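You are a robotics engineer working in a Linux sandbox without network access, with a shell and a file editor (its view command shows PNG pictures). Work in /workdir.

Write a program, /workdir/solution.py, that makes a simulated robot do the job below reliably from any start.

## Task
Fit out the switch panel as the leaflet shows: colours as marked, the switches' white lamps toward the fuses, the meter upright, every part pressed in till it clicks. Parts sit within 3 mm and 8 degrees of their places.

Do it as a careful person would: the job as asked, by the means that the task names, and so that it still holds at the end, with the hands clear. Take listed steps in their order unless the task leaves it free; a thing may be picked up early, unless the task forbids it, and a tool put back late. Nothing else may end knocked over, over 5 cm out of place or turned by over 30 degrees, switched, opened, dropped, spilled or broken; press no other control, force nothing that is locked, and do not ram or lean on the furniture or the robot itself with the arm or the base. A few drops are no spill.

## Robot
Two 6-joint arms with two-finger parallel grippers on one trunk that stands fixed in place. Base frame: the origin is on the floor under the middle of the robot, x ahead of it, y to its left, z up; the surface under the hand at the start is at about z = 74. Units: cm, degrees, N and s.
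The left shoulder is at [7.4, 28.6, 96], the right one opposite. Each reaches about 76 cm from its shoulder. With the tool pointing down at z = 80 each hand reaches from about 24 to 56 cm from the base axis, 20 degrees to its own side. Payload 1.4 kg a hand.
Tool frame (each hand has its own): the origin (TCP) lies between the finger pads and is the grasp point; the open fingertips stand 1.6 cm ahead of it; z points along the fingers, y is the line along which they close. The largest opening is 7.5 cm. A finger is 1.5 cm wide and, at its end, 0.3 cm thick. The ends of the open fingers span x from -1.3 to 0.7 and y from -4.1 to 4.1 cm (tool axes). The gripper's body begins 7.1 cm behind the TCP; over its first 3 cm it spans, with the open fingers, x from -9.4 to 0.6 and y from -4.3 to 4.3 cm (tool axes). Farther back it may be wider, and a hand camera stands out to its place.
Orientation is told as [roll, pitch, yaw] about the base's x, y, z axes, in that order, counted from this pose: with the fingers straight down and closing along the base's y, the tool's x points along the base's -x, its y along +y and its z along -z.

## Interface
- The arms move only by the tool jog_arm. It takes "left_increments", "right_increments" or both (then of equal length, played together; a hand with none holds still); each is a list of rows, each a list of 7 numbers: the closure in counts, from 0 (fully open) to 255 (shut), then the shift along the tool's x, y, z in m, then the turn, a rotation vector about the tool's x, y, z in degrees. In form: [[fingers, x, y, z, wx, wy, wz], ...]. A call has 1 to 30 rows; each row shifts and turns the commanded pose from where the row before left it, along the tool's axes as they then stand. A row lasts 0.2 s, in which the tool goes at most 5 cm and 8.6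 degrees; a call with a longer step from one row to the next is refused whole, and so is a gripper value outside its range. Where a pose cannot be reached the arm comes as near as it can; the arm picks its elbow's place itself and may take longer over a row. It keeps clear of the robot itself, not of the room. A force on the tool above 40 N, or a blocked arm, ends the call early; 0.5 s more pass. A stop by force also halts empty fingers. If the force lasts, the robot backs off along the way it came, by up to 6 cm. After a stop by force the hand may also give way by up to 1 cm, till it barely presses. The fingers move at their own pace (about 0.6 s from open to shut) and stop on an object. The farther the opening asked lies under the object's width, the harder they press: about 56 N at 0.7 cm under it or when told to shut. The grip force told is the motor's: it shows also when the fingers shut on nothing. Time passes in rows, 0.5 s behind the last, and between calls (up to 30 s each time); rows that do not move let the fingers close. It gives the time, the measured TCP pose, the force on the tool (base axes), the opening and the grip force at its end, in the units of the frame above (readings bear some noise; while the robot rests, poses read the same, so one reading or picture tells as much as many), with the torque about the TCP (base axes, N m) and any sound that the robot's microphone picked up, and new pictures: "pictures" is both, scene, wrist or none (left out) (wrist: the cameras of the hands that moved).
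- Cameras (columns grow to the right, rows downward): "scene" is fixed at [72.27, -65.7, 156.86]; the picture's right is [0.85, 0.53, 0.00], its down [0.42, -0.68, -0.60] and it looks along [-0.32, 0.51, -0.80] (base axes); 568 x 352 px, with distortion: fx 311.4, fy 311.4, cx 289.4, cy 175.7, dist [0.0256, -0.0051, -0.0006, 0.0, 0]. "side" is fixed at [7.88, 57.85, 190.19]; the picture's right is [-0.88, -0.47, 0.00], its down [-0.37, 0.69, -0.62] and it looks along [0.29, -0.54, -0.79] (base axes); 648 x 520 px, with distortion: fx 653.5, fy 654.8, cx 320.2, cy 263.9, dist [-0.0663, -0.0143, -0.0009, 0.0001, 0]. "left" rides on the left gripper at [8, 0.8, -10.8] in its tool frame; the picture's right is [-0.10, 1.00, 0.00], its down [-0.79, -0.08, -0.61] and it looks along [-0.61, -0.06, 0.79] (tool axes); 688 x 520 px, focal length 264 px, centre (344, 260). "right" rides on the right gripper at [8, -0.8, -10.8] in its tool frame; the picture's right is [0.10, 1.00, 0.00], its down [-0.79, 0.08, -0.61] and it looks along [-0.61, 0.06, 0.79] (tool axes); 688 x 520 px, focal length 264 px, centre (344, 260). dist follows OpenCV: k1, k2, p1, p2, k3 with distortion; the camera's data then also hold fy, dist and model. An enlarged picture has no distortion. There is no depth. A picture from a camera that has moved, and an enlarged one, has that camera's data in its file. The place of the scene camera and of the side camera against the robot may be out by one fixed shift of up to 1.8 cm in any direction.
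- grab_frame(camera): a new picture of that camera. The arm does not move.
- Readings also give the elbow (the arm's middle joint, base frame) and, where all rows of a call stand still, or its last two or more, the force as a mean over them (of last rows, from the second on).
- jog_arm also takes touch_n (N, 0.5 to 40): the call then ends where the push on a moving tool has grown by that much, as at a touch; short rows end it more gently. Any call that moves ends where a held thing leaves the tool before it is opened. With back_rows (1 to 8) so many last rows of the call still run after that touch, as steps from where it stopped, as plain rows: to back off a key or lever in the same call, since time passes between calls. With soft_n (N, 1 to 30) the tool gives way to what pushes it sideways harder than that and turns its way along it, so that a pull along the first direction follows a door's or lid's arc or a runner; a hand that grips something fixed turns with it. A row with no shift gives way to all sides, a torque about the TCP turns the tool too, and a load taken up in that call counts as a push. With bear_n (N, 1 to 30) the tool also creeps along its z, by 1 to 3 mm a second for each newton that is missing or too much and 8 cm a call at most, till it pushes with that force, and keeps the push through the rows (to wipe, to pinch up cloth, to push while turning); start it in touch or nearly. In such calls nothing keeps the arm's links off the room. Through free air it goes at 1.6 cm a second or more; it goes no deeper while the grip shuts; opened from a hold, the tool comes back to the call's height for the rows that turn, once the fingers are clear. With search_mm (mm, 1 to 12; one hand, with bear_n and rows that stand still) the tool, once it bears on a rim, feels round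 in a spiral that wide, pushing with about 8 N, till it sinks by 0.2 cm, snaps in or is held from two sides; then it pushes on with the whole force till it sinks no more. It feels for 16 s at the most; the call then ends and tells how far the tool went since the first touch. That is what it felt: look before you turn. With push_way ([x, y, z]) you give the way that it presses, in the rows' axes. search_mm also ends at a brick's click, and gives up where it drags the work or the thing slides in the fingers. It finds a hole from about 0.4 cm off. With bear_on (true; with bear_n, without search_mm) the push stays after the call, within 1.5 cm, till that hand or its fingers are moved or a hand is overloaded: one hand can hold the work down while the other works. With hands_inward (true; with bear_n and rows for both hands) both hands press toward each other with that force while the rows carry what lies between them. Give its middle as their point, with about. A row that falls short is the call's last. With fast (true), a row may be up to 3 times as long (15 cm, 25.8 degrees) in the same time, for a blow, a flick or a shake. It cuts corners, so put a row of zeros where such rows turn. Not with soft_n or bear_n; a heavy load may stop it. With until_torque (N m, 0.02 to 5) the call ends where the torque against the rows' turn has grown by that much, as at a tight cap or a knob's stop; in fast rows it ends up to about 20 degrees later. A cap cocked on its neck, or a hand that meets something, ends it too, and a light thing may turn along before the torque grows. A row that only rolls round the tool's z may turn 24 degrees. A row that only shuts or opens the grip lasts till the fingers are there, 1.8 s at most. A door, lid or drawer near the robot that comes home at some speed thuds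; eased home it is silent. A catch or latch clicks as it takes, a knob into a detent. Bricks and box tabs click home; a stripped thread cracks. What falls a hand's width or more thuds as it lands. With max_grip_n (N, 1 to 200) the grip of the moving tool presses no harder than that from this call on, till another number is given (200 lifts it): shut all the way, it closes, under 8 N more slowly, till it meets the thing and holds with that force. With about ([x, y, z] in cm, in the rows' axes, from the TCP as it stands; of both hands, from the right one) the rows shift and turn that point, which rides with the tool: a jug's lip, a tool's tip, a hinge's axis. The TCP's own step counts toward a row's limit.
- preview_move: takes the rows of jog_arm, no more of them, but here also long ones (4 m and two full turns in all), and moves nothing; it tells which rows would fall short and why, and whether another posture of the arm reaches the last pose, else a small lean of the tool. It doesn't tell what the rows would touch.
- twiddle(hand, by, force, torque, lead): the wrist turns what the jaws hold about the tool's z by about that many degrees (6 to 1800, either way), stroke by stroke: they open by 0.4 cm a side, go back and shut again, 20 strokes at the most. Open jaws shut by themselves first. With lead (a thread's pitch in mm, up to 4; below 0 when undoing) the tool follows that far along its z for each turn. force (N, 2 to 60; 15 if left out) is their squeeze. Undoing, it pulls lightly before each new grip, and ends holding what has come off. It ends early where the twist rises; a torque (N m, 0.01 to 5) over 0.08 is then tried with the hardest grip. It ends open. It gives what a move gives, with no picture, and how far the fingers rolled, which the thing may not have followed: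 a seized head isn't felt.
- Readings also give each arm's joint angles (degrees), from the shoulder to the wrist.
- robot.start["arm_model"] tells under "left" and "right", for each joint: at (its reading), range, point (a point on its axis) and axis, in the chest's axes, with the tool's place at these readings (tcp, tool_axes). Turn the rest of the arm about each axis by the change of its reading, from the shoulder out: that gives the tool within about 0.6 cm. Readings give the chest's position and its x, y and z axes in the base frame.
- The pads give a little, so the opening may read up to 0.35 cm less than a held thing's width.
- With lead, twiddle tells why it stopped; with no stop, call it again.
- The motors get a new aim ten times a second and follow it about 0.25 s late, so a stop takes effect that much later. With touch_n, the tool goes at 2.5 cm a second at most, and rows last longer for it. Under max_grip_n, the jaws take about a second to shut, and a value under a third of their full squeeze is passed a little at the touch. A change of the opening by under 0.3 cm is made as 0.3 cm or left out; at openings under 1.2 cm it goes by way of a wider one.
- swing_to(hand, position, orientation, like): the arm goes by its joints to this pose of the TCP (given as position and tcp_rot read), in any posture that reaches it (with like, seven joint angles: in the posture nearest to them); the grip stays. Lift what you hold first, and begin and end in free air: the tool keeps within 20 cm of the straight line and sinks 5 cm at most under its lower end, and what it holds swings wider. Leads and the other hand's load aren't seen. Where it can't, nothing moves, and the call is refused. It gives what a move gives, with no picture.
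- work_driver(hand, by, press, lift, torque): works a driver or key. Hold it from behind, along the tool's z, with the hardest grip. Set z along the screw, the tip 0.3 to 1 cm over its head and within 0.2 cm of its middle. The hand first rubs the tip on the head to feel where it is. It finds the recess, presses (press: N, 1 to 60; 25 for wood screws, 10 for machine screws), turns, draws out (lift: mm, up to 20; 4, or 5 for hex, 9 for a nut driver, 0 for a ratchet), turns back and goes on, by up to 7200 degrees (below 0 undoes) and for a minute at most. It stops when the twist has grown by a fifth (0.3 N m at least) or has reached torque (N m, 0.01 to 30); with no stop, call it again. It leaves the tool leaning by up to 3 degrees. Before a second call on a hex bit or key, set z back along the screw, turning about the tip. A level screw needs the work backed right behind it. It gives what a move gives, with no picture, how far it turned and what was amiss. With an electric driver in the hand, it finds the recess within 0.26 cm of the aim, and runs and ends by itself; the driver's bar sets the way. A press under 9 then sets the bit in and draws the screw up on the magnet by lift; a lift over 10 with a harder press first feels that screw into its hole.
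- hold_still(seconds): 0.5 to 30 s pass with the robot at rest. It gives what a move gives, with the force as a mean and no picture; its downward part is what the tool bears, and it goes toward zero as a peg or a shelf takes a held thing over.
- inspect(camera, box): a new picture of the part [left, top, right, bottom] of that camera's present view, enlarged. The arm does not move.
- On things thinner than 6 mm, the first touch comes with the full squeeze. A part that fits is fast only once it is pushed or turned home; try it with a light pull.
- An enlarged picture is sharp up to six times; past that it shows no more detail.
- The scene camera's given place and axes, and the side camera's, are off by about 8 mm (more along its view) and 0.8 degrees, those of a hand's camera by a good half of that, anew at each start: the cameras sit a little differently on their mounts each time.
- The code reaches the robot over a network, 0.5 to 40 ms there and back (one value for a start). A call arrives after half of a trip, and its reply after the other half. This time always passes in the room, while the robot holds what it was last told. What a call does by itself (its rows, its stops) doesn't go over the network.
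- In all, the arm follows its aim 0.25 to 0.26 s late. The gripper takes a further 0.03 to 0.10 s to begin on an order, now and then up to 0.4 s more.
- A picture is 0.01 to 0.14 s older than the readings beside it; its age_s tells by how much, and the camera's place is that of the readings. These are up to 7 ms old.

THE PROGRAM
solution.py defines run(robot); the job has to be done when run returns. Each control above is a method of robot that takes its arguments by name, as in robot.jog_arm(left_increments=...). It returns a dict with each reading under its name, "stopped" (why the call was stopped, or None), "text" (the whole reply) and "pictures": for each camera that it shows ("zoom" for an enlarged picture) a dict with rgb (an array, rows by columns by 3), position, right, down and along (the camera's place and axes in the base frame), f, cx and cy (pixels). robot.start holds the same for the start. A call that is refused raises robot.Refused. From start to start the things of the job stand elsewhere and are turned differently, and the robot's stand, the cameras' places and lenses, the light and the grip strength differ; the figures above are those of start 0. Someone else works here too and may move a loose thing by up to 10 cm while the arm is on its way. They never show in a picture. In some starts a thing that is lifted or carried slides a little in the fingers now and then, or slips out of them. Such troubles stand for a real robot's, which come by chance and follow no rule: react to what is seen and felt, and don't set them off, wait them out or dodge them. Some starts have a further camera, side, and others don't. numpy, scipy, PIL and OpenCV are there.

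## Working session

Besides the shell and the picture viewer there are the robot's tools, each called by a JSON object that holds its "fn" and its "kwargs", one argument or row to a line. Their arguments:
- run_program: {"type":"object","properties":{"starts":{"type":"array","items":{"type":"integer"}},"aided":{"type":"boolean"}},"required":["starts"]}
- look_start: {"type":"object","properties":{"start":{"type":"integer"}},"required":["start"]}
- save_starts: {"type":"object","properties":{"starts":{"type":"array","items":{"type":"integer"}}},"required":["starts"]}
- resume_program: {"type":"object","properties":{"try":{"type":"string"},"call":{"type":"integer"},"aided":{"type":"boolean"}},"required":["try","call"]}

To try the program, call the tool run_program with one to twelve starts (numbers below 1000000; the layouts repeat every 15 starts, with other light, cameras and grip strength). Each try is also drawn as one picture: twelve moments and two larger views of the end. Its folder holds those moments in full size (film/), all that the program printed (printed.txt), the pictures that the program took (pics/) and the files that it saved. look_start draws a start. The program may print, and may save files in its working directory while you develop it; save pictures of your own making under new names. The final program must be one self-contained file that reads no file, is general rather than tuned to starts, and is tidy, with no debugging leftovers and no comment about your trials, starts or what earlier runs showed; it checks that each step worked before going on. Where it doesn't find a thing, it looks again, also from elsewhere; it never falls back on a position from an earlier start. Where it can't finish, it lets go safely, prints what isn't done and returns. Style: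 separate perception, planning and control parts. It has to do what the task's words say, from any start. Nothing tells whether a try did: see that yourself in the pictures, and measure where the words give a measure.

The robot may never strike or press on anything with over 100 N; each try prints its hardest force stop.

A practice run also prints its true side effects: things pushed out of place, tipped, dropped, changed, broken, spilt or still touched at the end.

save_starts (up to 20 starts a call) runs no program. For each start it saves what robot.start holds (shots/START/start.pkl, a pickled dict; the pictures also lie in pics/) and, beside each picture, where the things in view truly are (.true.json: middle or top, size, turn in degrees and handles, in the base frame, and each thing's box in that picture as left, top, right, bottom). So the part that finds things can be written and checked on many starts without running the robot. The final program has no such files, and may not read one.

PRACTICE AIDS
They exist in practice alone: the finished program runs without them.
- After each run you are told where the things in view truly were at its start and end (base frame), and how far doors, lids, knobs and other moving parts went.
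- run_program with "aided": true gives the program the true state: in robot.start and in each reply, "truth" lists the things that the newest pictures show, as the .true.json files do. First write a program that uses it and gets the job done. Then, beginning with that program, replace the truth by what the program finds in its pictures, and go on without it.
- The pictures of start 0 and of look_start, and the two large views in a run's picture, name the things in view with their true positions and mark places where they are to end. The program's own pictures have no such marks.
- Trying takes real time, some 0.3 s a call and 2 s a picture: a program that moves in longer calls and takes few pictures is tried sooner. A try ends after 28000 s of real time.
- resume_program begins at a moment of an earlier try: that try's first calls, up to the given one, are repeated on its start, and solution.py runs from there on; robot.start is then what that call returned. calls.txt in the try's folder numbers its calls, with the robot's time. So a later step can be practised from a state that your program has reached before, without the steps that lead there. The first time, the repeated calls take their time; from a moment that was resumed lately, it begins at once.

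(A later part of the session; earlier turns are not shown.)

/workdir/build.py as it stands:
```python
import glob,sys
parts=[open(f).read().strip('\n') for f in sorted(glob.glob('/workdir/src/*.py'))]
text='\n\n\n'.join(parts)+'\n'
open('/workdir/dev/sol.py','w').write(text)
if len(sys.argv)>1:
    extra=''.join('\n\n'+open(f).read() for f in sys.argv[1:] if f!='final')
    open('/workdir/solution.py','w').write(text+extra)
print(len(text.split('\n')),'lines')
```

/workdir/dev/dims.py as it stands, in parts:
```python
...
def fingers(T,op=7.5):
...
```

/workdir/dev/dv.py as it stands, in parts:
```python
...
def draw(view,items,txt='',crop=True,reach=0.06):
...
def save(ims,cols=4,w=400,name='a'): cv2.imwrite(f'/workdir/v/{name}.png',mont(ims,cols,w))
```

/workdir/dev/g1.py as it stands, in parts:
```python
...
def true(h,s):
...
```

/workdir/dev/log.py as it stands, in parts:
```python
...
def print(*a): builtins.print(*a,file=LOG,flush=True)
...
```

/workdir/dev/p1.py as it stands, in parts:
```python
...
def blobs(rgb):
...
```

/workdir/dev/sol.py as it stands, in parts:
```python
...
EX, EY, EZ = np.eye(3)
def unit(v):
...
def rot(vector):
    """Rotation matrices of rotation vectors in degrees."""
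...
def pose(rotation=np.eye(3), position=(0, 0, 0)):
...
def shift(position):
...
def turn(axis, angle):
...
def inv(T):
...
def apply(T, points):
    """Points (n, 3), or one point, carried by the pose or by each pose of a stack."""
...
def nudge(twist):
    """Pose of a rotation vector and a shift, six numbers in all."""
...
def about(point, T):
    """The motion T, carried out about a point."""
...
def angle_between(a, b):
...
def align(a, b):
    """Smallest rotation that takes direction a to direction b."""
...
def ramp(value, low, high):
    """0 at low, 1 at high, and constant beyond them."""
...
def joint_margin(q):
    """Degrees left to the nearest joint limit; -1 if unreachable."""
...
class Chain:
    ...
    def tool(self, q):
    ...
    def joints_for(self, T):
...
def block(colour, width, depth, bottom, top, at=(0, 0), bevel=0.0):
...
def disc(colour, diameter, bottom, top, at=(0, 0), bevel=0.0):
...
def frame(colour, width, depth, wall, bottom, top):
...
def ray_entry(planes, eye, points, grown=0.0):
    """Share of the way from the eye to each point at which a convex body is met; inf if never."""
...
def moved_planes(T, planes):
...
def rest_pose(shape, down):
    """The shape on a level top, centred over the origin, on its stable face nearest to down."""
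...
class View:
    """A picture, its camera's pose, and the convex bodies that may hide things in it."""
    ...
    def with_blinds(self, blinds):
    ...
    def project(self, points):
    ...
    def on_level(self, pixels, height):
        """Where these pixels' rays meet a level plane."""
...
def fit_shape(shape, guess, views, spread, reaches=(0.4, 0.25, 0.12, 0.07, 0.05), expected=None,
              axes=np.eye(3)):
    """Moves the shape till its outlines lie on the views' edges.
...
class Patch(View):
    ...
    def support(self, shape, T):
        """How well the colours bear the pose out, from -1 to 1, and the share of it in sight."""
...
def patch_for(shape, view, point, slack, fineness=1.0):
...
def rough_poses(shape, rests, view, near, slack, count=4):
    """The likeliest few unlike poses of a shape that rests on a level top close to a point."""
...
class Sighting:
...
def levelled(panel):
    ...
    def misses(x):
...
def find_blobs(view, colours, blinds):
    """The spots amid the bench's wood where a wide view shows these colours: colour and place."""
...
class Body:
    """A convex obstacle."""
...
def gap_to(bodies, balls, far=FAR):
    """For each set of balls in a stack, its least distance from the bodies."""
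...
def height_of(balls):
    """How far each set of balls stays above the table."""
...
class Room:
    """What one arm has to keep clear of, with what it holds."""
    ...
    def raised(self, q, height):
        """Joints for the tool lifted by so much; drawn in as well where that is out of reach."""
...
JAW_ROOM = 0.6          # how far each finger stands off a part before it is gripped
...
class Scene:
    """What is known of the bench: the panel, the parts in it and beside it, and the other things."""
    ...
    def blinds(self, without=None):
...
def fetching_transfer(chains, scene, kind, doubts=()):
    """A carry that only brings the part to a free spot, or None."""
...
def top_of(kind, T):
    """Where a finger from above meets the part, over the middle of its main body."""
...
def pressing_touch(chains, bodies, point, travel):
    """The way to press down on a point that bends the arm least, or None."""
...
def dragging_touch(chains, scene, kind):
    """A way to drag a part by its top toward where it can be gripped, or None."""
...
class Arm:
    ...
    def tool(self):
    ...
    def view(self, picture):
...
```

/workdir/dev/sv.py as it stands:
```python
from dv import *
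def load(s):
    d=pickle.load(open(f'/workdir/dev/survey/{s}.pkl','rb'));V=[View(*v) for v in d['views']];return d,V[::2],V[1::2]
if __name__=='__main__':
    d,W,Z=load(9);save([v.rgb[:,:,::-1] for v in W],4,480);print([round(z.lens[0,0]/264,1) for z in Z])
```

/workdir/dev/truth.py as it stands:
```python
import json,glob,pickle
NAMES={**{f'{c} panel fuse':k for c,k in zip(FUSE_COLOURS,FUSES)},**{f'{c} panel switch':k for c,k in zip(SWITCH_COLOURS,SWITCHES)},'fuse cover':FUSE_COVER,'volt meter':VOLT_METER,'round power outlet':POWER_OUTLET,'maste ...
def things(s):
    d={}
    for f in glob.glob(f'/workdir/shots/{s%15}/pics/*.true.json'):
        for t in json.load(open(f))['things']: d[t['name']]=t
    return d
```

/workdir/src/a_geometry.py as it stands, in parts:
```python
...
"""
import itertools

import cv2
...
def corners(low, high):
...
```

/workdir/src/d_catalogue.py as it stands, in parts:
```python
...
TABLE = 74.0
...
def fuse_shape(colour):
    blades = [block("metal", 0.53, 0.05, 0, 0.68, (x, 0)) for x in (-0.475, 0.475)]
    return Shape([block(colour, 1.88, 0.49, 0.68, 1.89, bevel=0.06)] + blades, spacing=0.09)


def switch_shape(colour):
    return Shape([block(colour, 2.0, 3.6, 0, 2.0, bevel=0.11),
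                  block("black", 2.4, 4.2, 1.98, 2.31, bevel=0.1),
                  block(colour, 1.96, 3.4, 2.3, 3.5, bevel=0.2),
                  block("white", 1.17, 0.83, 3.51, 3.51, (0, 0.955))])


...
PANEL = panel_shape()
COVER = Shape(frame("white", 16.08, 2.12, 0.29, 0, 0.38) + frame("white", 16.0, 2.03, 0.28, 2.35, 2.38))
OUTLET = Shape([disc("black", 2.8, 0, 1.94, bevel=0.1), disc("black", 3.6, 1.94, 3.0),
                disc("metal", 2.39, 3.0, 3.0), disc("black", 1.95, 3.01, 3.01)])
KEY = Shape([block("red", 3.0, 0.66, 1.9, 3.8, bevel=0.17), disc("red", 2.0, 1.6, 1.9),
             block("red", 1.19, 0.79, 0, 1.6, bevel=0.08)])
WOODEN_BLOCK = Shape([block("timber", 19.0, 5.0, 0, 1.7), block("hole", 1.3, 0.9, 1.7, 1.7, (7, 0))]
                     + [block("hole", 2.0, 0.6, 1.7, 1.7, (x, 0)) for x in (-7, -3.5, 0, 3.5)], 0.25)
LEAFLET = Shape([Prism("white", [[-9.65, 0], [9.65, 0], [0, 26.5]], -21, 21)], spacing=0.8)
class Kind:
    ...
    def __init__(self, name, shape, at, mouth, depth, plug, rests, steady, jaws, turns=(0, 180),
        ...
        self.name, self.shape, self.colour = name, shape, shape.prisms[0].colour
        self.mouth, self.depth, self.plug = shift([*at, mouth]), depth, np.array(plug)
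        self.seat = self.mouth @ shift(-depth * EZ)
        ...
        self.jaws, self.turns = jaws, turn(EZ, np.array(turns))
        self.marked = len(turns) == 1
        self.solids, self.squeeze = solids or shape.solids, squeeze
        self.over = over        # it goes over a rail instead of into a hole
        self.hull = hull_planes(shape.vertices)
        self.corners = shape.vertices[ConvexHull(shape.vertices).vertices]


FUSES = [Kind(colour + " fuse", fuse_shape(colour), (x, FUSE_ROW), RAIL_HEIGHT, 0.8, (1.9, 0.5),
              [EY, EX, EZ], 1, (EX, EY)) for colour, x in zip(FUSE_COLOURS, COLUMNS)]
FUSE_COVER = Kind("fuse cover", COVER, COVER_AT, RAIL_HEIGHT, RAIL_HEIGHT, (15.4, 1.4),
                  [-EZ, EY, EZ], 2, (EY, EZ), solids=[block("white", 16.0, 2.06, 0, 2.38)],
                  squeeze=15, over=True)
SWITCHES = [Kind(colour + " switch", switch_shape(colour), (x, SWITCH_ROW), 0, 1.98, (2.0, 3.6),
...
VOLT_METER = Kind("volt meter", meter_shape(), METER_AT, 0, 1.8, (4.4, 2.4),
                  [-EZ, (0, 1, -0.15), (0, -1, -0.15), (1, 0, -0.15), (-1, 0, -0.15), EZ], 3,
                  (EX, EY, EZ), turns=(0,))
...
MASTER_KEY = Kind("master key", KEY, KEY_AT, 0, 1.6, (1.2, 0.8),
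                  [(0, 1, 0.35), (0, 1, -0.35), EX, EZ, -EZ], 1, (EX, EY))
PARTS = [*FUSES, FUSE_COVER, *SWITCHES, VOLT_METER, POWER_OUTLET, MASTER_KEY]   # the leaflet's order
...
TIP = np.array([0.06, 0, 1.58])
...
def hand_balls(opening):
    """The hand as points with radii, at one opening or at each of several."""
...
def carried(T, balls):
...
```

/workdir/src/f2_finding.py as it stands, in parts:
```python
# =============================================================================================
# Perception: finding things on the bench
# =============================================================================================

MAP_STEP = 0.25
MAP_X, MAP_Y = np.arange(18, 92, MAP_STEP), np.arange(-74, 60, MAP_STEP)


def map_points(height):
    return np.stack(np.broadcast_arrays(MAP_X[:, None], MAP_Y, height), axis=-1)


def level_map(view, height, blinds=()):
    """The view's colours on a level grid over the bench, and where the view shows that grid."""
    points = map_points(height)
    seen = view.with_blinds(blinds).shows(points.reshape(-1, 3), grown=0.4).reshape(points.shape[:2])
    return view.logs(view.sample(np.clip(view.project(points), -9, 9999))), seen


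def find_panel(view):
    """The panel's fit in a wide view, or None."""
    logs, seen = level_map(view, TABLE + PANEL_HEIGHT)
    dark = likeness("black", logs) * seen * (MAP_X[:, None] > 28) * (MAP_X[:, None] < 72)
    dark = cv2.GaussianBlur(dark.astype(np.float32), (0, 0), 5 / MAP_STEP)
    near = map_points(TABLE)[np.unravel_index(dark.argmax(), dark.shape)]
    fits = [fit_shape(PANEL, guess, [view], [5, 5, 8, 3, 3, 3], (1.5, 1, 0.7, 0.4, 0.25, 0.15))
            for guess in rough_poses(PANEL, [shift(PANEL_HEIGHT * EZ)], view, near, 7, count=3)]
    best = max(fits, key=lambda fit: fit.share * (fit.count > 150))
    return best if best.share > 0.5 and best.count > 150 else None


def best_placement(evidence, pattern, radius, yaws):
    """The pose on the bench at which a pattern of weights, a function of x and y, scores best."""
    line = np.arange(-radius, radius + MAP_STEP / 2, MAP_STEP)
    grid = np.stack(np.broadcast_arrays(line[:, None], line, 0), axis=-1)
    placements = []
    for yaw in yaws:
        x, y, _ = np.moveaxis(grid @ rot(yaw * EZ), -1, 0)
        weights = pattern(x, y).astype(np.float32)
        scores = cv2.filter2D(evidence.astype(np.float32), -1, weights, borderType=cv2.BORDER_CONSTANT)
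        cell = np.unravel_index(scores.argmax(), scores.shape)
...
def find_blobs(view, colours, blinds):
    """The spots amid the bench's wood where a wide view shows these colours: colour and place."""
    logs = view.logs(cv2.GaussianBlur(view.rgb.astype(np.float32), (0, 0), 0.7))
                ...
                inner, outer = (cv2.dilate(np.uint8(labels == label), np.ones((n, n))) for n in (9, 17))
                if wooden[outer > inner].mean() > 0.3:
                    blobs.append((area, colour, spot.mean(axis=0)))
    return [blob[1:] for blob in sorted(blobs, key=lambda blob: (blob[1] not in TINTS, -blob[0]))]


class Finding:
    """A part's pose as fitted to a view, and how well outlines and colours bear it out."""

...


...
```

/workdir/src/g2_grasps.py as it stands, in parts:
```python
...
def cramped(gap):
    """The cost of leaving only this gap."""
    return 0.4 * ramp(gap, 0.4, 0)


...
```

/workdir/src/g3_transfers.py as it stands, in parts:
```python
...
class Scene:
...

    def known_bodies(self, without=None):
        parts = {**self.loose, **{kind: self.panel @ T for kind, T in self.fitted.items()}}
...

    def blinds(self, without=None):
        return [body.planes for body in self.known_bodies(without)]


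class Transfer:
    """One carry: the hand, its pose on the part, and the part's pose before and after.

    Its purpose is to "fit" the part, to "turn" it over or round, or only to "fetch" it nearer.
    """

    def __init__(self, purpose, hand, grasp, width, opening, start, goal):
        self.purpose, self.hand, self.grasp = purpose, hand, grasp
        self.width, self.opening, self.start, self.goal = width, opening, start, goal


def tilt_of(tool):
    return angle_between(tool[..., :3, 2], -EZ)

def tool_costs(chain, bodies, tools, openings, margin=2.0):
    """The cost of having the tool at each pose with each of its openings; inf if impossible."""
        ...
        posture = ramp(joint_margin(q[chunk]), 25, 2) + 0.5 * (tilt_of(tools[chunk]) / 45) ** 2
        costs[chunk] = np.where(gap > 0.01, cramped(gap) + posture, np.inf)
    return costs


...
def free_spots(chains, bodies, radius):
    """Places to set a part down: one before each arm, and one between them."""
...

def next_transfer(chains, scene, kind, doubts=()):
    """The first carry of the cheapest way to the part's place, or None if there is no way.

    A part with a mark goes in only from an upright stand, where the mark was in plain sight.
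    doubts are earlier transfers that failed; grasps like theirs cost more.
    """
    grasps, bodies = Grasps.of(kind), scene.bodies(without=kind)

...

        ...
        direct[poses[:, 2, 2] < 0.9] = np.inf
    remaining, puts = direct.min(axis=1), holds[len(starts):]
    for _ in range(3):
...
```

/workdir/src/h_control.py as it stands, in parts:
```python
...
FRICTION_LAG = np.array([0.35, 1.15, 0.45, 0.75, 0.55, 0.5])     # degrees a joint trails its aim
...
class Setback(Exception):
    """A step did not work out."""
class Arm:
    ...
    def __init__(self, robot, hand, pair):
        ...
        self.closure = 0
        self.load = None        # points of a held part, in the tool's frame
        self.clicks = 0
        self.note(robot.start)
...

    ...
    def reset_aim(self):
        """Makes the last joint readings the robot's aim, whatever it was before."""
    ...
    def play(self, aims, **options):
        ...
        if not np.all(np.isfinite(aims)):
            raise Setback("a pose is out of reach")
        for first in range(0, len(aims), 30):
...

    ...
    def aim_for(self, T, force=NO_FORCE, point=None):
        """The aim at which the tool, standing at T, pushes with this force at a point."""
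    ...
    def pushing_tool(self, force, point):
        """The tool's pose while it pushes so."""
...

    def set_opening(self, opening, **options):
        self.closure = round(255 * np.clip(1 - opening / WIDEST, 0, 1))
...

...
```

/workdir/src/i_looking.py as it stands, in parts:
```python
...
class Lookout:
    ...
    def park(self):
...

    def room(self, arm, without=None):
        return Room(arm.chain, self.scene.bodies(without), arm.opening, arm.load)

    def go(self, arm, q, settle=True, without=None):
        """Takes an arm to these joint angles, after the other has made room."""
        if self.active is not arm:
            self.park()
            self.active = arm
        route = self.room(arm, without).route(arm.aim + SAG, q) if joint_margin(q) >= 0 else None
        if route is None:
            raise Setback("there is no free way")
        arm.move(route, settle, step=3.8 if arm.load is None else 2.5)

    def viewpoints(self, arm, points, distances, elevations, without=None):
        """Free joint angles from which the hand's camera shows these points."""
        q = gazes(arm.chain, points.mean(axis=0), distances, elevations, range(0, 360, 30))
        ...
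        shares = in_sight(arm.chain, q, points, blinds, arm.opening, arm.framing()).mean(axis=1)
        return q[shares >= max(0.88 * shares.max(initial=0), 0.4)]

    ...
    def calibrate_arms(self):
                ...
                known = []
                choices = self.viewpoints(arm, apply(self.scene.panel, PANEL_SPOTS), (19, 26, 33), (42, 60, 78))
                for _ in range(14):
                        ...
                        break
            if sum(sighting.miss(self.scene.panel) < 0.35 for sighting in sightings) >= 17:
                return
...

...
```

```bash
cd /workdir && python3 - <<'E'
def sub(p,a,b,n=1):
    s=open(p).read();assert s.count(a)>=1,(p,a);open(p,'w').write(s.replace(a,b))
p='src/d_catalogue.py'
sub(p,'block("metal", 0.53, 0.05, 0, 0.68, (x, 0)) for x in (-0.475, 0.475)','block("metal", 0.53, 0.05, 0, 0.675, (x, 0)) for x in (-0.465, 0.465)')
sub(p,'block(colour, 1.88, 0.49, 0.68, 1.89, bevel=0.06)','block(colour, 1.88, 0.51, 0.675, 1.9, bevel=0.06)')
sub(p,'block(colour, 2.0, 3.6, 0, 2.0, bevel=0.11)','block(colour, 2.0, 3.58, 0, 2.0, bevel=0.11)')
sub(p,'block(colour, 1.96, 3.4, 2.3, 3.5, bevel=0.2)','block(colour, 1.95, 3.36, 2.3, 3.5, bevel=0.2)')
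sub(p,'(0, 0.955)','(0, 0.93)')
sub(p,'frame("white", 16.08, 2.12, 0.29, 0, 0.38) + frame("white", 16.0, 2.03, 0.28, 2.35, 2.38)','frame("white", 16.08, 2.13, 0.29, 0, 0.45) + frame("white", 16.0, 2.05, 0.28, 2.35, 2.38)')
sub(p,'block("red", 3.0, 0.66, 1.9, 3.8, bevel=0.17), disc("red", 2.0, 1.6, 1.9),','block("red", 2.95, 0.66, 1.92, 3.79, bevel=0.17), disc("red", 2.0, 1.6, 1.92),')
sub(p,'block("red", 1.19, 0.79, 0, 1.6, bevel=0.08)','block("red", 1.17, 0.77, 0, 1.6, bevel=0.08)')
sub(p,'''        self.corners = shape.vertices[ConvexHull(shape.vertices).vertices]
''','''        self.corners = shape.vertices[ConvexHull(shape.vertices).vertices]
        self.skin = np.r_[self.corners, shape.core[::len(shape.core) // 40]]

    def nearest_turn(self, T, expected):
        """Of the poses in which the part looks as in T, the one nearest to the expected one."""
        choices = T @ self.turns
        return choices[np.argmax(np.einsum("kij,ij->k", choices[:, :3, :3], expected[:3, :3]))]
''')
p='src/f2_finding.py';s=open(p).read()
s=s[:s.index('class Finding')]
s=s.replace('''    """The spots amid the bench's wood where a wide view shows these colours: colour and place."""''','''    """Where a wide view shows these colours: the colour, the place, whether it lies amid wood."""''')
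s=s.replace('''                if wooden[outer > inner].mean() > 0.3:
                    blobs.append((area, colour, spot.mean(axis=0)))''','''                blobs.append((area, colour, spot.mean(axis=0), wooden[outer > inner].mean() > 0.3))''')
s=s.replace("MAP_X, MAP_Y = np.arange(18, 92","MAP_X, MAP_Y = np.arange(20, 92")
open(p,'w').write(s)
open('src/f3_recognising.py','w').write('''# =============================================================================================
# Perception: telling the parts and their poses, on the bench, in the hand and in the panel
# =============================================================================================

# How far a pose may stray from the expected one: degrees about three axes, then cm along them.
RESTING = [1.5, 1.5, 15, 1, 1, 0.1]
LEANING = [25, 25, 25, 1, 1, 0.3]
PINCHED = [2, 8, 2, 0.25, 0.1, 0.25]
SLIPPED = [12, 25, 12, 0.6, 0.2, 0.6]
PLUGGED = [4, 4, 2, 0.12, 0.12, 0.8]


class Finding:
    """A part's pose as fitted to a view, and how well outlines and colours bear it out."""

    def __init__(self, kind, guess, view, spread, reach=0.4, **options):
        reaches = [r for r in (0.7, 0.4, 0.25, 0.12, 0.07, 0.05) if r <= reach]
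        fit = fit_shape(kind.shape, guess, [view], spread, reaches, **options)
        patch = patch_for(kind.shape, view, apply(fit.pose, kind.shape.centre), 0.3, 2)
        self.kind, self.pose, self.share = kind, fit.pose, fit.share * (fit.count > 25)
        self.support, self.in_sight = patch.support(kind.shape, fit.pose)
        self.score = (self.support + self.share) / 2 * ramp(self.in_sight, 0, 0.3)
        self.sure = self.share > 0.68 and self.support > 0.1


def best_of(findings):
    return max(findings, key=lambda finding: finding.score, default=None)


def either_way(kind, T):
    """The pose, and for a part with a mark also the pose with the mark at the other end."""
    return [T, T @ turn(EZ, 180)] if kind.marked else [T]


def leaning_finding(kind, guesses, view, height):
    """The best fit of a part that leans on something, with its foot at this height."""
    tilts = [np.eye(4)] + [turn(rot(angle * EZ) @ EX, 22) for angle in range(0, 360, 60)]
    finding = best_of(Finding(kind, about(apply(T, kind.shape.centre), tilt) @ T, view, LEANING)
                      for T in guesses for tilt in tilts)
    finding = Finding(kind, finding.pose, view, LEANING)
    ray = apply(finding.pose, kind.shape.centre) - view.eye
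    finding.pose = shift(ray / ray[2] * (height - apply(finding.pose, kind.corners)[:, 2].min())) @ finding.pose
    return finding


def resting_finding(kind, view, near, slack):
    """The likeliest pose of a part that lies on a level top, close to a point of that top."""
    guesses = rough_poses(kind.shape, kind.rests, view, near, slack, count=6)
    findings = sorted((Finding(kind, T, view, RESTING) for T in guesses), key=lambda f: -f.score)
    best = findings[0]
    if best.support < 0:
        return best
    slides = (-1.2, -0.6, 0, 0.6, 1.2) if kind.shape.radius > 5 else (0,)
    best = best_of([best] + [Finding(kind, T @ shift(slide * EX), view, RESTING)
                             for T in either_way(kind, best.pose) for slide in slides])
    if best.share < 0.8 and best.support > 0.25:
        leaning = leaning_finding(kind, [finding.pose for finding in findings[:3]], view, near[2])
        if leaning.share > max(best.share + 0.15, 0.8):
            return leaning
    return best


def recognise(kinds, view, point, slack, tops):
    """The part of these kinds that the view shows near a point, on the table or on one of the tops.

    tops are pairs of a height and the convex body whose top it is.
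    """
    nears = [view.on_level(view.project(point), height + 0.6) - 0.6 * EZ for height, _ in tops]
    nears = [near for near, (_, planes) in zip(nears, tops)
             if np.max(planes[:, :3] @ (near - 0.2 * EZ) + planes[:, 3]) < slack / 2]
    nears.append(view.on_level(view.project(point), TABLE + 0.6) - 0.6 * EZ)
    findings = [resting_finding(kind, view, near, slack + 0.3 * kind.shape.radius)
                for kind in kinds for near in nears]

    def borne(finding):
        centre, foot = apply(finding.pose, finding.kind.shape.centre), apply(finding.pose, finding.kind.corners)[:, 2].min()
        over = [height for height, planes in tops if np.max(planes[:, :3] @ [*centre[:2], height - 0.2] + planes[:, 3]) < 0]
        return abs(foot - max(over, default=TABLE)) < 0.6

    return best_of(finding for finding in findings if finding.sure and finding.in_sight > 0.5 and borne(finding))


def track(kind, guess, view):
    """The fit of a part that has stayed about where it was."""
    spread = [3, 3, 8, 0.6, 0.6, 0.12]
    return best_of(Finding(kind, guess, view, spread, reach) for reach in (0.25, 0.7))


def pinched(kind, in_hand, grasp):
    """A part's pose in the hand after the jaws have squared it up and centred it."""
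    along = in_hand[1, :3]
    axis = np.sign(along) * (np.abs(along) == np.abs(along).max())
    T = about(TIP, pose(align(in_hand[:3, :3] @ axis, EY))) @ in_hand
    middle = apply(grasp, TIP) if angle_between(grasp[:3, 1], axis) < 1 else kind.shape.centre
    return shift(-apply(T, middle)[1] * EY) @ T


def held_finding(kind, guess, view, tool):
    """The fit of a part in the hand; it may have slid or swung between the fingers."""
    axes = tool[:3, :3]
    best = best_of(Finding(kind, guess, view, PINCHED, reach, axes=axes) for reach in (0.25, 0.7))
    if best.share < 0.8:
        moves = [nudge(twist * size) for twist in np.diag([0, 18, 0, 0.5, 0, 0.5])[[1, 3, 5]] for size in (-2, -1, 1, 2)]
        other = best_of(Finding(kind, tool @ about(TIP, move) @ inv(tool) @ guess, view, SLIPPED, axes=axes) for move in moves)
        if other.sure and other.score > best.score + 0.1:
            return other
    return best


def plugged_finding(kind, panel, view):
    """The fit of a part that stands in its place in the panel, at whatever depth."""
    guesses = [panel @ kind.mouth @ shift(-depth * EZ) for depth in np.arange(kind.depth, 0, -0.35)]
    return best_of(Finding(kind, T, view, PLUGGED, 0.25, axes=panel[:3, :3]) for T in guesses)


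def near_panel(panel, view):
    """The panel's pose as this view shows it, if it has stayed about where it was; else None."""
    for reaches in ((0.25, 0.12, 0.07), (1.5, 1, 0.7, 0.4, 0.25, 0.12, 0.07)):
        fit = fit_shape(PANEL, panel, [view], [0.6, 0.6, 4, 1.5, 1.5, 0.15], reaches)
        if fit.share > 0.62 and fit.count > 80:
            return fit.pose
    return None
''')
E
python3 build.py; cd dev; cat > q6.py <<'E'
from sv import *
exec(open('truth.py').read())
for s in map(int,sys.argv[1:]):
    d=pickle.load(open(f'survey/{s}.pkl','rb'));z=pickle.load(open(f'zooms/{s}.pkl','rb'));P=d['panel'];t=things(s);off=P[:2,3]-t['switch panel']['centre'][:2]
    sc=Scene();sc.panel=P;sc.others={LEAFLET:z['others'][0],WOODEN_BLOCK:z['others'][1]};ims=[];R=[];t0=time.time()
    tops=[(TABLE+3.8,moved_planes(P,PANEL.solids[0].planes)),(TABLE+1.7,moved_planes(z['others'][1],WOODEN_BLOCK.solids[0].planes))]
    for w,Z in z['out']:
        w=View(*w);tool=None
        for c,p,v in Z:
            v=View(*v);v.blinds[-1]=v.blinds[-1].copy();pl=v.blinds[-1];i=np.argmax(pl[:,:3]@v.camera[:3,2]*0+pl[:,:3]@w.camera[:3,2]);pl[i,3]-=1.5
            v=v.with_blinds(sc.blinds());ds={n:np.linalg.norm(p[:2]-off-t[n]['centre'][:2])-(5 if 'cover' in n else 0) for n in NAMES if n in t};n=min(ds,key=ds.get);true=NAMES[n] if ds[n]<4 else None
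            f=recognise([k for k in PARTS if k.colour==c or (c=='white' and k is VOLT_METER)],v,p,2,tops)
            if f is None: R.append((c,true and true.name,None));continue
            e=np.linalg.norm(apply(f.pose,f.kind.shape.centre)[:2]-off-t[n]['centre'][:2])
            R.append((c,true and true.name,f.kind.name,f.score,f.support,f.share,f.in_sight,e))
            if f.kind is not true or e>.6 or f.kind is MASTER_KEY and s==9: ims.append(draw(v,[(f.kind.shape,f.pose)],f'{s} {f.kind.name[:12]} {f.support:.2f} {f.share:.2f} {f.in_sight:.1f} e{e:.1f}'+('' if f.kind is true else ' X')))
    print(s,round(time.time()-t0),len(R),[sum(r[1]==k.name==r[2] for r in R) for k in PARTS],'WRONG',' '.join(f'{r[1]}>{r[2]}:{r[3]:.2f}' for r in R if r[2] and r[1]!=r[2]))
    pickle.dump(ims,open(f'/tmp/z{s}.pkl','wb'))
E
(python3 q6.py 0 3 4 5 > /tmp/a.txt &  python3 q6.py 7 9 11 12 > /tmp/b.txt; wait); cat /tmp/a.txt /tmp/b.txt; python3 -c "
from dv import *
save(sum([pickle.load(open(f'/tmp/z{s}.pkl','rb')) for s in (0,3,4,5,7,9,11,12)],[])[:20],5,300)"
```

```text
1941 lines
Still running in the background as job /tmp/bash_jobs.1000/c3a073237221 (pid 4625).
```

```bash
cd /workdir && python3 - <<'E'
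def sub(p,a,b,n=1):
    s=open(p).read();assert s.count(a)>=1,(p,a);open(p,'w').write(s.replace(a,b))
p='src/g3_transfers.py'
sub(p,'''        return [body.planes for body in self.known_bodies(without)]
''','''        return [body.planes for body in self.known_bodies(without)]

    def tops(self):
        """The level tops, besides the table, on which a part may lie: height and body."""
        things = [(PANEL, self.panel)] + [item for item in self.others.items() if item[0] is WOODEN_BLOCK]
        return [(T[2, 3] + shape.solids[0].top, moved_planes(T, shape.solids[0].planes)) for shape, T in things]

    def by_turn_of(self, kind):
        """The scene as it will be when the parts before this one are in the panel."""
        later = copy.copy(self)
        earlier = PARTS[:PARTS.index(kind)]
        later.loose = {other: T for other, T in self.loose.items() if other not in earlier}
        later.fitted = {other: other.seat for other in earlier}
        return later
''')
sub('src/a_geometry.py','import itertools\n','import copy\nimport itertools\n')
sub(p,'def tool_costs(chain, bodies, tools, openings, margin=2.0):','def tool_costs(chain, bodies, tools, openings, margin=2.0, least=0.01):')
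sub(p,'np.where(gap > 0.01, cramped(gap) + posture, np.inf)','np.where(gap > least, cramped(gap) + posture, np.inf)')
sub('src/g2_grasps.py','    return 0.4 * ramp(gap, 0.4, 0)','    return np.maximum(0.4 - gap, 0) + 4 * np.maximum(-gap, 0)')
sub(p,'def next_transfer(chains, scene, kind, doubts=()):','def next_transfer(chains, scene, kind, doubts=(), staged=False):')
sub(p,'''    doubts are earlier transfers that failed; grasps like theirs cost more.
''','''    doubts are earlier transfers that failed; grasps like theirs cost more. A staged way
    leads by a free spot on the table in any case.
''')
sub(p,'''    remaining, puts =''','''    if staged:
        direct[:len(starts)] = np.inf
    remaining, puts =''')
open(p,'a').write('''

class Grip:
    """A part in a hand: its pose in the tool's frame, and the opening that lets it go."""

    def __init__(self, kind, T, width, opening):
        self.kind, self.pose, self.width, self.opening = kind, T, width, opening

    def tools(self, part_poses):
        return part_poses @ inv(self.pose)

    def costs(self, chain, bodies, part_poses):
        """The cost of holding the part at each of these poses; a slight brush is allowed for."""
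        openings = np.tile([self.width, self.opening], (len(part_poses), 1))
        return tool_costs(chain, bodies, self.tools(part_poses), openings, margin=1, least=-0.2)


def resting_goal(chains, chain, scene, grip, wanted=None):
    """Where to set down a part as it now sits in the hand: as wanted if that can be done."""
    kind, bodies = grip.kind, scene.bodies()
    spots = free_spots(chains, bodies, kind.shape.radius)
    goals = np.array([shift(spot) @ turn(EZ, yaw) @ rest
                      for rest in kind.rests for spot in spots for yaw in range(0, 360, 18)])
    costs = 3 + np.repeat(3 * (np.arange(len(kind.rests)) >= len(kind.steady)), len(spots) * 20)
    if wanted is not None:
        goals, costs = np.r_[[wanted], goals], np.r_[0, costs - (goals[:, 2, :3] @ wanted[2, :3] > 0.99)]
    tips = np.array([0, 6, -6, 14, -14, 25, -25])
    tools = grip.tools(goals)
    goals = np.concatenate([tools @ about(TIP, turn(EY, tip)) @ grip.pose for tip in tips])
    lowest = np.minimum(apply(goals, kind.corners)[..., 2].min(axis=1) - TABLE,
                        height_of(carried(grip.tools(goals), hand_balls(grip.width))))
    goals = shift(np.outer(-lowest, EZ)) @ goals
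    drops = apply(goals, kind.corners)[..., 2].min(axis=1) - TABLE
    costs = np.add.outer(np.abs(tips) / 6, costs).ravel() + 4 * drops + grip.costs(chain, bodies, goals)
    return goals[np.argmin(costs)] if np.isfinite(costs.min(initial=np.inf)) else None


class Entry:
    """A way into a hole or over the rail, in the frame of its mouth.

    The part is tilted so that one corner leads; that corner is set down inside the hole and swept
    into the hole's own corner, and there the part is righted and lowered.
    """

    def __init__(self, kind, signs, slant, depth):
        way = np.r_[signs, 0.0]
        slopes = np.minimum(np.degrees(0.22 / kind.plug), 9) * signs
        self.tilt = about(way * [*kind.plug / 2, 0], pose(rot([-slopes[1], slopes[0], 0])))
        self.way = -way if kind.over else way
        self.first = shift(-self.way * [*np.minimum(kind.plug / 2, 0.3), 0]) @ self.tilt
        self.swept = shift(0.15 * self.way - 0.25 * EZ) @ self.tilt
        self.depth, self.last = depth, slant @ shift(-depth * EZ)


def entries(chain, bodies, grip, mouth):
    """The possible ways in for a part as it sits in the hand, the easiest first."""
    kind = grip.kind
    slants = [np.eye(4)] + [turn(axis, angle) for axis in (EX, EY) for angle in (-3, 3)]
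    ends = list(itertools.product(slants, (0.75, 0.6, 0.45)))
    costs = grip.costs(chain, bodies, np.array([mouth @ slant @ shift(-depth * EZ) for slant, depth in ends]))
    costs += [0.3 * (slant is not slants[0]) + 0.75 - depth for slant, depth in ends]
    ways = [Entry(kind, np.array(signs), *ends[np.argmin(costs)]) for signs in itertools.product((1, -1), repeat=2)]
    costs = costs.min() + grip.costs(chain, bodies, np.array([mouth @ way.swept for way in ways]))
    return [ways[k] for k in np.argsort(costs) if np.isfinite(costs[k])]
''')
p='src/i_looking.py'
sub(p,'''        if self.active is not arm:
            self.park()
            self.active = arm
        route''','''        if self.active is not arm:
            self.park()
            self.active = arm
        route''')
open(p,'a').write('''
    def seek(self, kinds, near=None, count=14):
        """Searches the bench for these parts, first around a place where they may be."""
        scene, examined = self.scene, []
        interest = np.ones(len(BENCH)) if near is None else 1 / (1 + np.sum((BENCH - near)[:, :2] ** 2, axis=1) / 60) ** 2
        for arm, view in itertools.islice(self.search_views(interest), count):
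            colours = {colour for kind in kinds if kind not in scene.loose for colour in kind.colours}
            blinds = [body.planes for body in scene.part_bodies() + scene.furniture([LEAFLET])]
            for colour, place, on_wood in find_blobs(view, colours, blinds) if view else ():
                missing = [kind for kind in kinds if kind not in scene.loose and colour in kind.colours]
                on_panel = ray_entry(scene.tops()[0][1], view.eye, place[None], 0.5)[0] < 1
                if (missing and np.linalg.norm(place - view.eye) < 58
                        and (near is not None and colour != "black" if on_panel else on_wood)
                        and gap_to(scene.part_bodies(), np.r_[place, 0][None]) > 0.5
                        and sum(c == colour and np.linalg.norm(p - place) < 2 for c, p in examined) < 3):
                    examined.append((colour, place))
                    self.examine(arm, missing, place, 2)
            if all(kind in scene.loose for kind in kinds):
                return

    def examine(self, arm, kinds, place, slack):
        """Takes an enlarged picture of a place, and notes the part that lies there."""
        reach = 1.2 * max(kind.shape.radius for kind in kinds) + slack
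        view = arm.look_at(place + corners([-reach, -reach, 0], [reach, reach, 1]) * [0.8, 0.8, 1])
        blinds = self.scene.blinds(without=kinds[0])
        finding = recognise(kinds, view.with_blinds(blinds), place, slack, self.scene.tops())
        if finding:
            self.scene.loose[finding.kind] = finding.pose
        return finding

    def close_views(self, kind, points, elevations, count=3):
        """Takes a hand to one viewpoint after another that shows these points, each from a new side."""
        choices = []
        for arm in sorted(self.arms.values(), key=lambda arm: arm is not self.active):
            q, shares = self.viewpoints(arm, points, (18, 26, 36), elevations, without=kind)
            ways = apply(arm.chain.tool(q), arm.chain.mount[:3, 3]) - points.mean(axis=0)
            costs = (np.abs(q - arm.q).max(axis=1) / 60 + np.linalg.norm(ways, axis=1) / 10 - 6 * shares
                     + 1.5 * (arm is not self.active))
            choices += zip(costs, [arm] * len(q), q, ways)
        for _ in range(count if choices else 0):
            _, arm, q, way = min(choices, key=lambda choice: choice[0])
            choices = [(cost + 3 * (angle_between(way, other) < 35), *rest, other) for cost, *rest, other in choices]
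            self.go(arm, q)
            yield arm

    def measure(self, kind, near):
        """Finds out how a loose part lies, beginning where it is expected."""
        scene = self.scene
        expected = scene.loose.pop(kind, None)
        centre = near if expected is None else apply(expected, kind.shape.centre)
        points = centre + corners([-2, -2, 0], [2, 2, 0.5]) if expected is None else apply(expected, kind.skin)
        for arm in self.close_views(kind, points[points[:, 2] > TABLE + 0.2], (55, 70, 85), count=2):
            if expected is not None:
                view = arm.look_at(apply(expected, kind.corners), 14).with_blinds(scene.blinds())
                finding = best_of(track(kind, T, view) for T in either_way(kind, expected))
                if finding.share > 0.8 and finding.sure and finding.in_sight > 0.6:
                    scene.loose[kind] = finding.pose
                    return
            if self.examine(arm, [kind], centre, 3.5):
                return
        self.seek([kind], centre)
        if kind not in scene.loose:
            raise Setback(f"the {kind.name} is not to be seen")
''')
sub(p,'''        """Free joint angles from which the hand's camera shows these points."""''','''        """Free joint angles from which the hand's camera shows these points, and the shares shown."""''')
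sub(p,'''        return q[shares >= max(0.88 * shares.max(initial=0), 0.4)]''','''        kept = shares >= max(0.88 * shares.max(initial=0), 0.4)
        return q[kept], shares[kept]''')
sub(p,"choices = self.viewpoints(arm, apply(self.scene.panel, PANEL_SPOTS)","choices, _ = self.viewpoints(arm, apply(self.scene.panel, PANEL_SPOTS)")
sub(p,"sighting.miss(self.scene.panel) < 0.35 for","sighting.miss(self.scene.panel) < 0.6 for")
p='src/g3_transfers.py';s=open(p).read()
a=s.index('    def known_bodies');b=s.index('    def blinds')
s=s[:a]+'''    def furniture(self, shapes):
        poses = {PANEL: self.panel, **self.others}
        return [Body(poses[shape], solid.planes, solid.vertices)
                for shape in shapes if shape in poses for solid in shape.solids]

    def part_bodies(self, without=None):
        parts = {**self.loose, **{kind: self.panel @ T for kind, T in self.fitted.items()}}
        return [Body(T, kind.hull, kind.corners) for kind, T in parts.items() if kind is not without]

    def known_bodies(self, without=None):
        return self.furniture({PANEL, LEAFLET, WOODEN_BLOCK} - {without}) + self.part_bodies(without)

'''+s[b:]
open(p,'w').write(s)
sub('src/d_catalogue.py','''        self.mouth, self.depth''','''        self.colours = {self.colour, "white"} if name == "volt meter" else {self.colour}
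        self.mouth, self.depth''')
sub('src/h_control.py','''    def set_opening(self''','''    def reach(self, T, tolerance=0.1):
        """Slides the tool to a pose in free air, and makes up for what the readings say it misses."""
        self.slide_to(T)
        for _ in range(2):
            miss = self.chain.joints_for(T) - self.q
            if np.linalg.norm(apply(self.tool, TIP) - apply(T, TIP)) < tolerance:
                break
            self.glide([(self.aim + 0.7 * np.clip(miss, -FRICTION_LAG, FRICTION_LAG), 2)], shake=0.8, rest=8)

    def set_opening(self''')
E
cat /tmp/a.txt /tmp/b.txt
```

```text
(no output)
```

```bash
cd /workdir && cat > src/j_handling.py <<'E'
# =============================================================================================
# The job: handling a part
# =============================================================================================


class Handler:
    """Picks parts up, sets them down, drags them, puts them in and presses them home."""

    def __init__(self, lookout):
        self.lookout, self.scene = lookout, lookout.scene
        self.arms, self.chains = lookout.arms, lookout.chains

    def hover(self, arm, tool, height):
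        """Brings the tool to stand this high over a pose."""
        q = arm.chain.joints_for(tool)
        if joint_margin(q) < 0:
            raise Setback("a pose is out of reach")
        self.lookout.go(arm, self.lookout.room(arm).raised(q, height))
        arm.reset_aim()

    def lift(self, arm, height):
        arm.slide_to(arm.chain.tool(self.lookout.room(arm).raised(arm.q, height)), pace=0.7)

    def sight_part(self, arm, kind, expected):
        """The pose of a loose part as the hand over it sees it."""
        view = arm.look_at(apply(expected, kind.corners), 14).with_blinds(self.scene.blinds(without=kind))
        finding = track(kind, expected, view)
        if finding.sure:
            return finding.pose
        if finding.support < 0.1 and finding.in_sight > 0.15:
            raise Setback(f"the {kind.name} is not where it was")
        return expected

    def sight_panel(self, arm, kind):
        """The panel's pose as the hand over a part's place sees it."""
        scene = self.scene
        blinds = [body.planes for body in scene.part_bodies()]
        if arm.grip:
            blinds.append(moved_planes(arm.tool @ arm.grip.pose, arm.grip.kind.hull))
        around = apply(scene.panel @ kind.mouth, corners([-7, -5, 0], [7, 5, 0]))
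        for look in (lambda: arm.look_at(around), arm.look):
            panel = near_panel(scene.panel, look().with_blinds(blinds))
            if panel is not None:
                scene.panel = levelled(panel)
                return panel
        self.lift(arm, 3)
        self.lookout.seek_panel()
        raise Setback("the panel is not where it was")

    def pick(self, arm, kind, transfer):
        """Takes a part from the bench and lifts it."""
        part, grasp, fingers = transfer.start, transfer.grasp, hand_balls(transfer.opening)
        height = apply(part, kind.corners)[:, 2].max() + 0.9 - TABLE - height_of(carried(part @ grasp, fingers))
        arm.set_opening(transfer.opening)
        self.hover(arm, part @ grasp, height)
        part = self.sight_part(arm, kind, part)
        if np.linalg.norm((apply(part @ grasp, TIP) - apply(arm.tool, TIP))[:2]) > 0.25:
            arm.slide_to(shift(height * EZ) @ part @ grasp)
        for _ in range(2):
            above = max(0.15 - height_of(carried(part @ grasp, fingers)), 0)
            arm.reach(shift(above * EZ) @ part @ grasp)
            part = self.sight_part(arm, kind, part)
            miss = np.linalg.norm(apply(part @ grasp, TIP) + above * EZ - apply(arm.tool, TIP))
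            if miss < 0.18:
                break
        if miss > 0.5:
            raise Setback(f"the fingers do not get round the {kind.name}")
        if kind.flat:
            arm.slide_to(shift(-height_of(carried(part @ grasp, fingers)) * EZ) @ part @ grasp, -1.0 * EZ)
        arm.grip = Grip(kind, pinched(kind, inv(arm.tool) @ part, grasp), transfer.width, transfer.opening)
        arm.set_opening(0, max_grip_n=kind.squeeze)
        self.scene.loose.pop(kind)
        self.lift(arm, 3)
        self.check_grip(arm)

    def check_grip(self, arm):
        """Makes sure that the hand has the part, and finds how it sits there."""
        grip, tool = arm.grip, arm.tool
        if arm.opening < 0.5 * grip.width - 0.1:
            arm.grip = None
            raise Setback(f"the {grip.kind.name} is not in the hand")
        view = arm.look_at(apply(tool @ grip.pose, grip.kind.corners), 14)
        finding = held_finding(grip.kind, tool @ grip.pose, view, tool)
        if finding.sure:
            grip.pose = inv(tool) @ finding.pose

    def release(self, arm):
        """Eases off, lets the part go and lifts the hand. Gives the part's pose."""
        part, opening = arm.tool @ arm.grip.pose, max(arm.grip.opening, arm.opening + 2 * JAW_ROOM)
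        height = apply(part, arm.grip.kind.corners)[:, 2].max() + 1 - apply(arm.tool, TIP)[2]
        arm.glide([(arm.aim_for(arm.tool), 3)], shake=0, rest=1)
        arm.grip = None
        arm.set_opening(opening)
        self.lift(arm, max(height, 1.5))
        return part

    def put_down(self, arm, goal=None):
        """Sets the held part down on the table, in this pose if that can be done."""
        grip = arm.grip
        for _ in range(3):
            goal = resting_goal(self.chains, arm.chain, self.scene, grip, goal)
            if goal is None:
                raise Setback(f"there is no place for the {grip.kind.name}")
            if np.linalg.norm((grip.tools(goal) - arm.tool)[:2, 3]) < 0.8 and arm.tool[2, 3] < grip.tools(goal)[2, 3] + 3:
                break
            self.hover(arm, grip.tools(goal), 1.2)
            self.check_grip(arm)
        arm.slide_to(grip.tools(goal), -1.5 * EZ, apply(goal, grip.kind.shape.centre))
        self.scene.loose[grip.kind] = settled(grip.kind, self.release(arm))

    def insert(self, arm):
        """Starts the held part into its place, and leaves it standing there."""
        grip, kind = arm.grip, arm.grip.kind
        for attempt in range(4):
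            self.hover(arm, grip.tools(self.scene.panel @ kind.mouth), 2.2 if kind.over else 1.0)
            self.check_grip(arm)
            mouth = self.sight_panel(arm, kind) @ kind.mouth
            ways = entries(arm.chain, self.scene.bodies(), grip, mouth)
            if not ways:
                raise Setback(f"the {kind.name} sits badly in the hand")
            depth = self.enter(arm, mouth, ways[attempt % len(ways)])
            if depth > 0.35:
                self.release(arm)
                self.scene.fitted[kind] = kind.mouth @ shift(-depth * EZ)
                return
            self.lift(arm, 1.0)
        raise Setback(f"the {kind.name} does not find its way in")

    def enter(self, arm, mouth, way):
        """Tries a way in with a light push, and tells how deep the part got."""
        grip, point = arm.grip, mouth[:3, 3]

        def aim(T, force):
            return arm.aim_for(grip.tools(mouth @ T), -force * EZ, point)

        def part(force):
            return inv(mouth) @ arm.pushing_tool(-force * EZ, point) @ grip.pose

        arm.reach(grip.tools(mouth @ shift(0.3 * EZ) @ way.first))
        arm.glide([(aim(shift(-0.15 * EZ) @ way.first, 1), 8), (aim(way.swept, 2), 12)], rest=8)
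        place = (part(2) @ inv(way.tilt))[:3, 3] * [1, 1, 0] + 0.03 * way.way
        arm.glide([(aim(shift(place) @ way.last, 2), 12)])
        return -part(2)[2, 3]

    def drag(self, kind, touch):
        """Drags a part over the table with the fingertips on its top."""
        arm, part = self.arms[touch.hand], self.scene.loose[kind]
        arm.set_opening(0, max_grip_n=10)
        self.hover(arm, shift(touch.point) @ touch.stance, 1.2)
        part = self.sight_part(arm, kind, part)
        point = top_of(kind, part)
        arm.reach(shift(point + 0.3 * EZ) @ touch.stance)
        arm.slide_to(shift(point) @ touch.stance, -3 * EZ, point)
        path = point + np.linspace(0, touch.way, int(np.linalg.norm(touch.way) / 0.35) + 2)
        force = 1.5 * unit(touch.way) - 3 * EZ
        arm.glide([(arm.aim_for(shift(place) @ touch.stance, force, place), 1) for place in path], shake=0.3)
        self.scene.loose[kind] = shift((arm.tool @ inv(touch.stance))[:3, 3] * [1, 1, 0] - point * [1, 1, 0]) @ part
        self.lift(arm, 2.5)

    def press(self, kind):
        """Presses a part that stands in its place till it clicks, and tells whether it did."""
        scene = self.scene
        point = top_of(kind, scene.panel @ scene.fitted[kind])
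        travel = max(scene.fitted[kind][2, 3] - kind.seat[2, 3], 0)
        touch = pressing_touch(self.chains, scene.bodies(without=kind), point, travel)
        if touch is None:
            raise Setback(f"there is no way to press the {kind.name}")
        arm = self.arms[touch.hand]
        arm.set_opening(0, max_grip_n=10)
        self.hover(arm, shift(point) @ touch.stance, 1.2)
        point = top_of(kind, self.sight_panel(arm, kind) @ scene.fitted[kind])
        arm.reach(shift(point + 0.3 * EZ) @ touch.stance)
        arm.slide_to(shift(point) @ touch.stance, -3 * EZ, point)
        clicks, top, force = arm.clicks, point[2], 3
        while arm.clicks == clicks and force < 36:
            sunk = top - (arm.pushing_tool(-force * EZ, point) @ inv(touch.stance))[2, 3]
            point[2], force = top - np.clip(sunk, 0, travel), force + 3
            arm.glide([(arm.aim_for(shift(point) @ touch.stance, -force * EZ, point), 3)], shake=0.25, rest=3)
        arm.glide([(arm.aim_for(shift(point) @ touch.stance), 3 + force // 4)], shake=0, rest=1)
        self.lift(arm, 2)
        return arm.clicks > clicks
E
cat > src/k_job.py <<'E'
# =============================================================================================
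# The job: from the first look to the last part
# =============================================================================================


class Job:
    def __init__(self, robot):
        self.lookout = Lookout(robot)
        self.handler = Handler(self.lookout)
        self.scene, self.chains = self.lookout.scene, self.lookout.chains
        self.doubts = {kind: [] for kind in PARTS}
        self.last_seen = {}
        self.done = set()

    def carry(self, kind, transfer):
        arm = self.lookout.arms[transfer.hand]
        self.doubts[kind].append(transfer)
        self.handler.pick(arm, kind, transfer)
        if transfer.purpose == "fit":
            self.handler.insert(arm)
        else:
            self.handler.put_down(arm, transfer.goal)
        self.doubts[kind].pop()

    def advance(self, kind, staged=False):
        """Takes a loose part one step toward its place."""
        chains, scene, doubts = self.chains, self.scene, self.doubts[kind]
        transfer = next_transfer(chains, scene, kind, doubts, staged)
        if transfer is None and not kind.flat:
            transfer = fetching_transfer(chains, scene, kind, doubts)
        if transfer is None:
            touch = dragging_touch(chains, scene, kind)
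            if touch:
                return self.handler.drag(kind, touch)
            transfer = fetching_transfer(chains, scene, kind, doubts)
        if transfer is None:
            raise Setback(f"there is no way to take the {kind.name}")
        self.carry(kind, transfer)

    def recover(self, kind):
        """After a setback: frees the hand, and sets down what it still holds."""
        arm = self.lookout.active
        if arm is None:
            return
        if kind not in self.scene.loose and kind not in self.scene.fitted:
            self.last_seen[kind] = apply(arm.tool, TIP) * [1, 1, 0] + (TABLE + 0.6) * EZ
        self.handler.lift(arm, 2.5)
        if arm.grip:
            self.handler.check_grip(arm)
            self.handler.put_down(arm)

    def step(self, kind):
        if kind not in self.scene.fitted:
            self.lookout.measure(kind, self.last_seen.get(kind))
            self.advance(kind)
        elif self.lookout.measure_fitted(kind):
            if self.handler.press(kind):
                self.lookout.measure_fitted(kind)
                self.done.add(kind)

    def fit(self, kind):
        for _ in range(14):
            try:
                self.step(kind)
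            except Setback as setback:
                print(f"{kind.name}: {setback}")
                try:
                    self.recover(kind)
                except Setback as setback:
                    print(f"{kind.name}: {setback}")
            if kind in self.done:
                return
E
python3 - <<'E'
def sub(p,a,b,n=1):
    s=open(p).read();assert s.count(a)>=1,(p,a);open(p,'w').write(s.replace(a,b))
sub('src/h_control.py',"        self.load = None        # points of a held part, in the tool's frame\n","        self.grip = None\n")
sub('src/i_looking.py',"        return Room(arm.chain, self.scene.bodies(without), arm.opening, arm.load)","        load = apply(arm.grip.pose, arm.grip.kind.skin) if arm.grip else None\n        return Room(arm.chain, self.scene.bodies(), arm.opening, load)")
sub('src/i_looking.py',"def room(self, arm, without=None):","def room(self, arm):")
sub('src/i_looking.py',"def go(self, arm, q, settle=True, without=None):","def go(self, arm, q, settle=True):")
sub('src/i_looking.py',"self.room(arm, without).route","self.room(arm).route")
sub('src/i_looking.py',"step=3.8 if arm.load is None else 2.5","step=2.5 if arm.grip else 3.8")
sub('src/d_catalogue.py','''        self.marked = len(turns) == 1
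''','''        self.marked = len(turns) == 1
        self.flat = np.min(shape.high - shape.low) < 1
''')
sub('src/f3_recognising.py','spread = [3, 3, 8, 0.6, 0.6, 0.12]','spread = [3, 3, 8, 0.35, 0.35, 0.12]')
open('src/f3_recognising.py','a').write('''

def settled(kind, T):
    """The pose in which a part that is let go in this pose, just over the table, comes to rest."""
    rest = rest_pose(kind.solid_shape, -T[2, :3])
    tipped = align(T[:3, :3] @ rest[2, :3], EZ) @ T[:3, :3]
    return pose(tipped @ rest[:3, :3].T, [*apply(T, kind.shape.centre)[:2], TABLE]) @ rest
'''.replace('kind.solid_shape','kind.shape'))
open('src/i_looking.py','a').write('''
    def measure_fitted(self, kind):
        """Finds out how deep a part stands in its place; if it is not there, it counts as lost."""
        scene = self.scene
        place = scene.panel @ scene.fitted[kind]
        points = apply(place, kind.skin)
        for arm in self.close_views(kind, points[points[:, 2] > points[:, 2].max() - 0.3], (40, 55)):
            reach = kind.shape.radius + 3
            view = arm.look_at(place[:3, 3] + corners([-reach, -reach, 0.8], [reach, reach, 2]))
            panel = near_panel(scene.panel, view.with_blinds(body.planes for body in scene.part_bodies()))
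            if panel is None:
                self.seek_panel()
                raise Setback("the panel is not where it was")
            scene.panel = levelled(panel)
            finding = plugged_finding(kind, panel, view.with_blinds(scene.blinds(without=kind)))
            if finding.sure:
                scene.fitted[kind] = inv(panel) @ finding.pose
                return True
        del scene.fitted[kind]
        return False
''')
E
cat /tmp/a.txt /tmp/b.txt
```

```text
(no output)
```

```bash
cd /workdir; ls -la /tmp/z*.pkl; ps aux | grep q6 | head -3
```

```text
-rw-r--r-- 1 agent agent       5 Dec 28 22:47 /tmp/z0.pkl
-rw-r--r-- 1 agent agent       5 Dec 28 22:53 /tmp/z11.pkl
-rw-r--r-- 1 agent agent       5 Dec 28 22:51 /tmp/z3.pkl
-rw-r--r-- 1 agent agent       5 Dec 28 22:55 /tmp/z4.pkl
-rw-r--r-- 1 agent agent       5 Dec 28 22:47 /tmp/z7.pkl
-rw-r--r-- 1 agent agent 1500218 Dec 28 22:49 /tmp/z9.pkl
agent     4695  0.0  0.0   4320  2620 ?        S    22:56   0:00 grep q6
```

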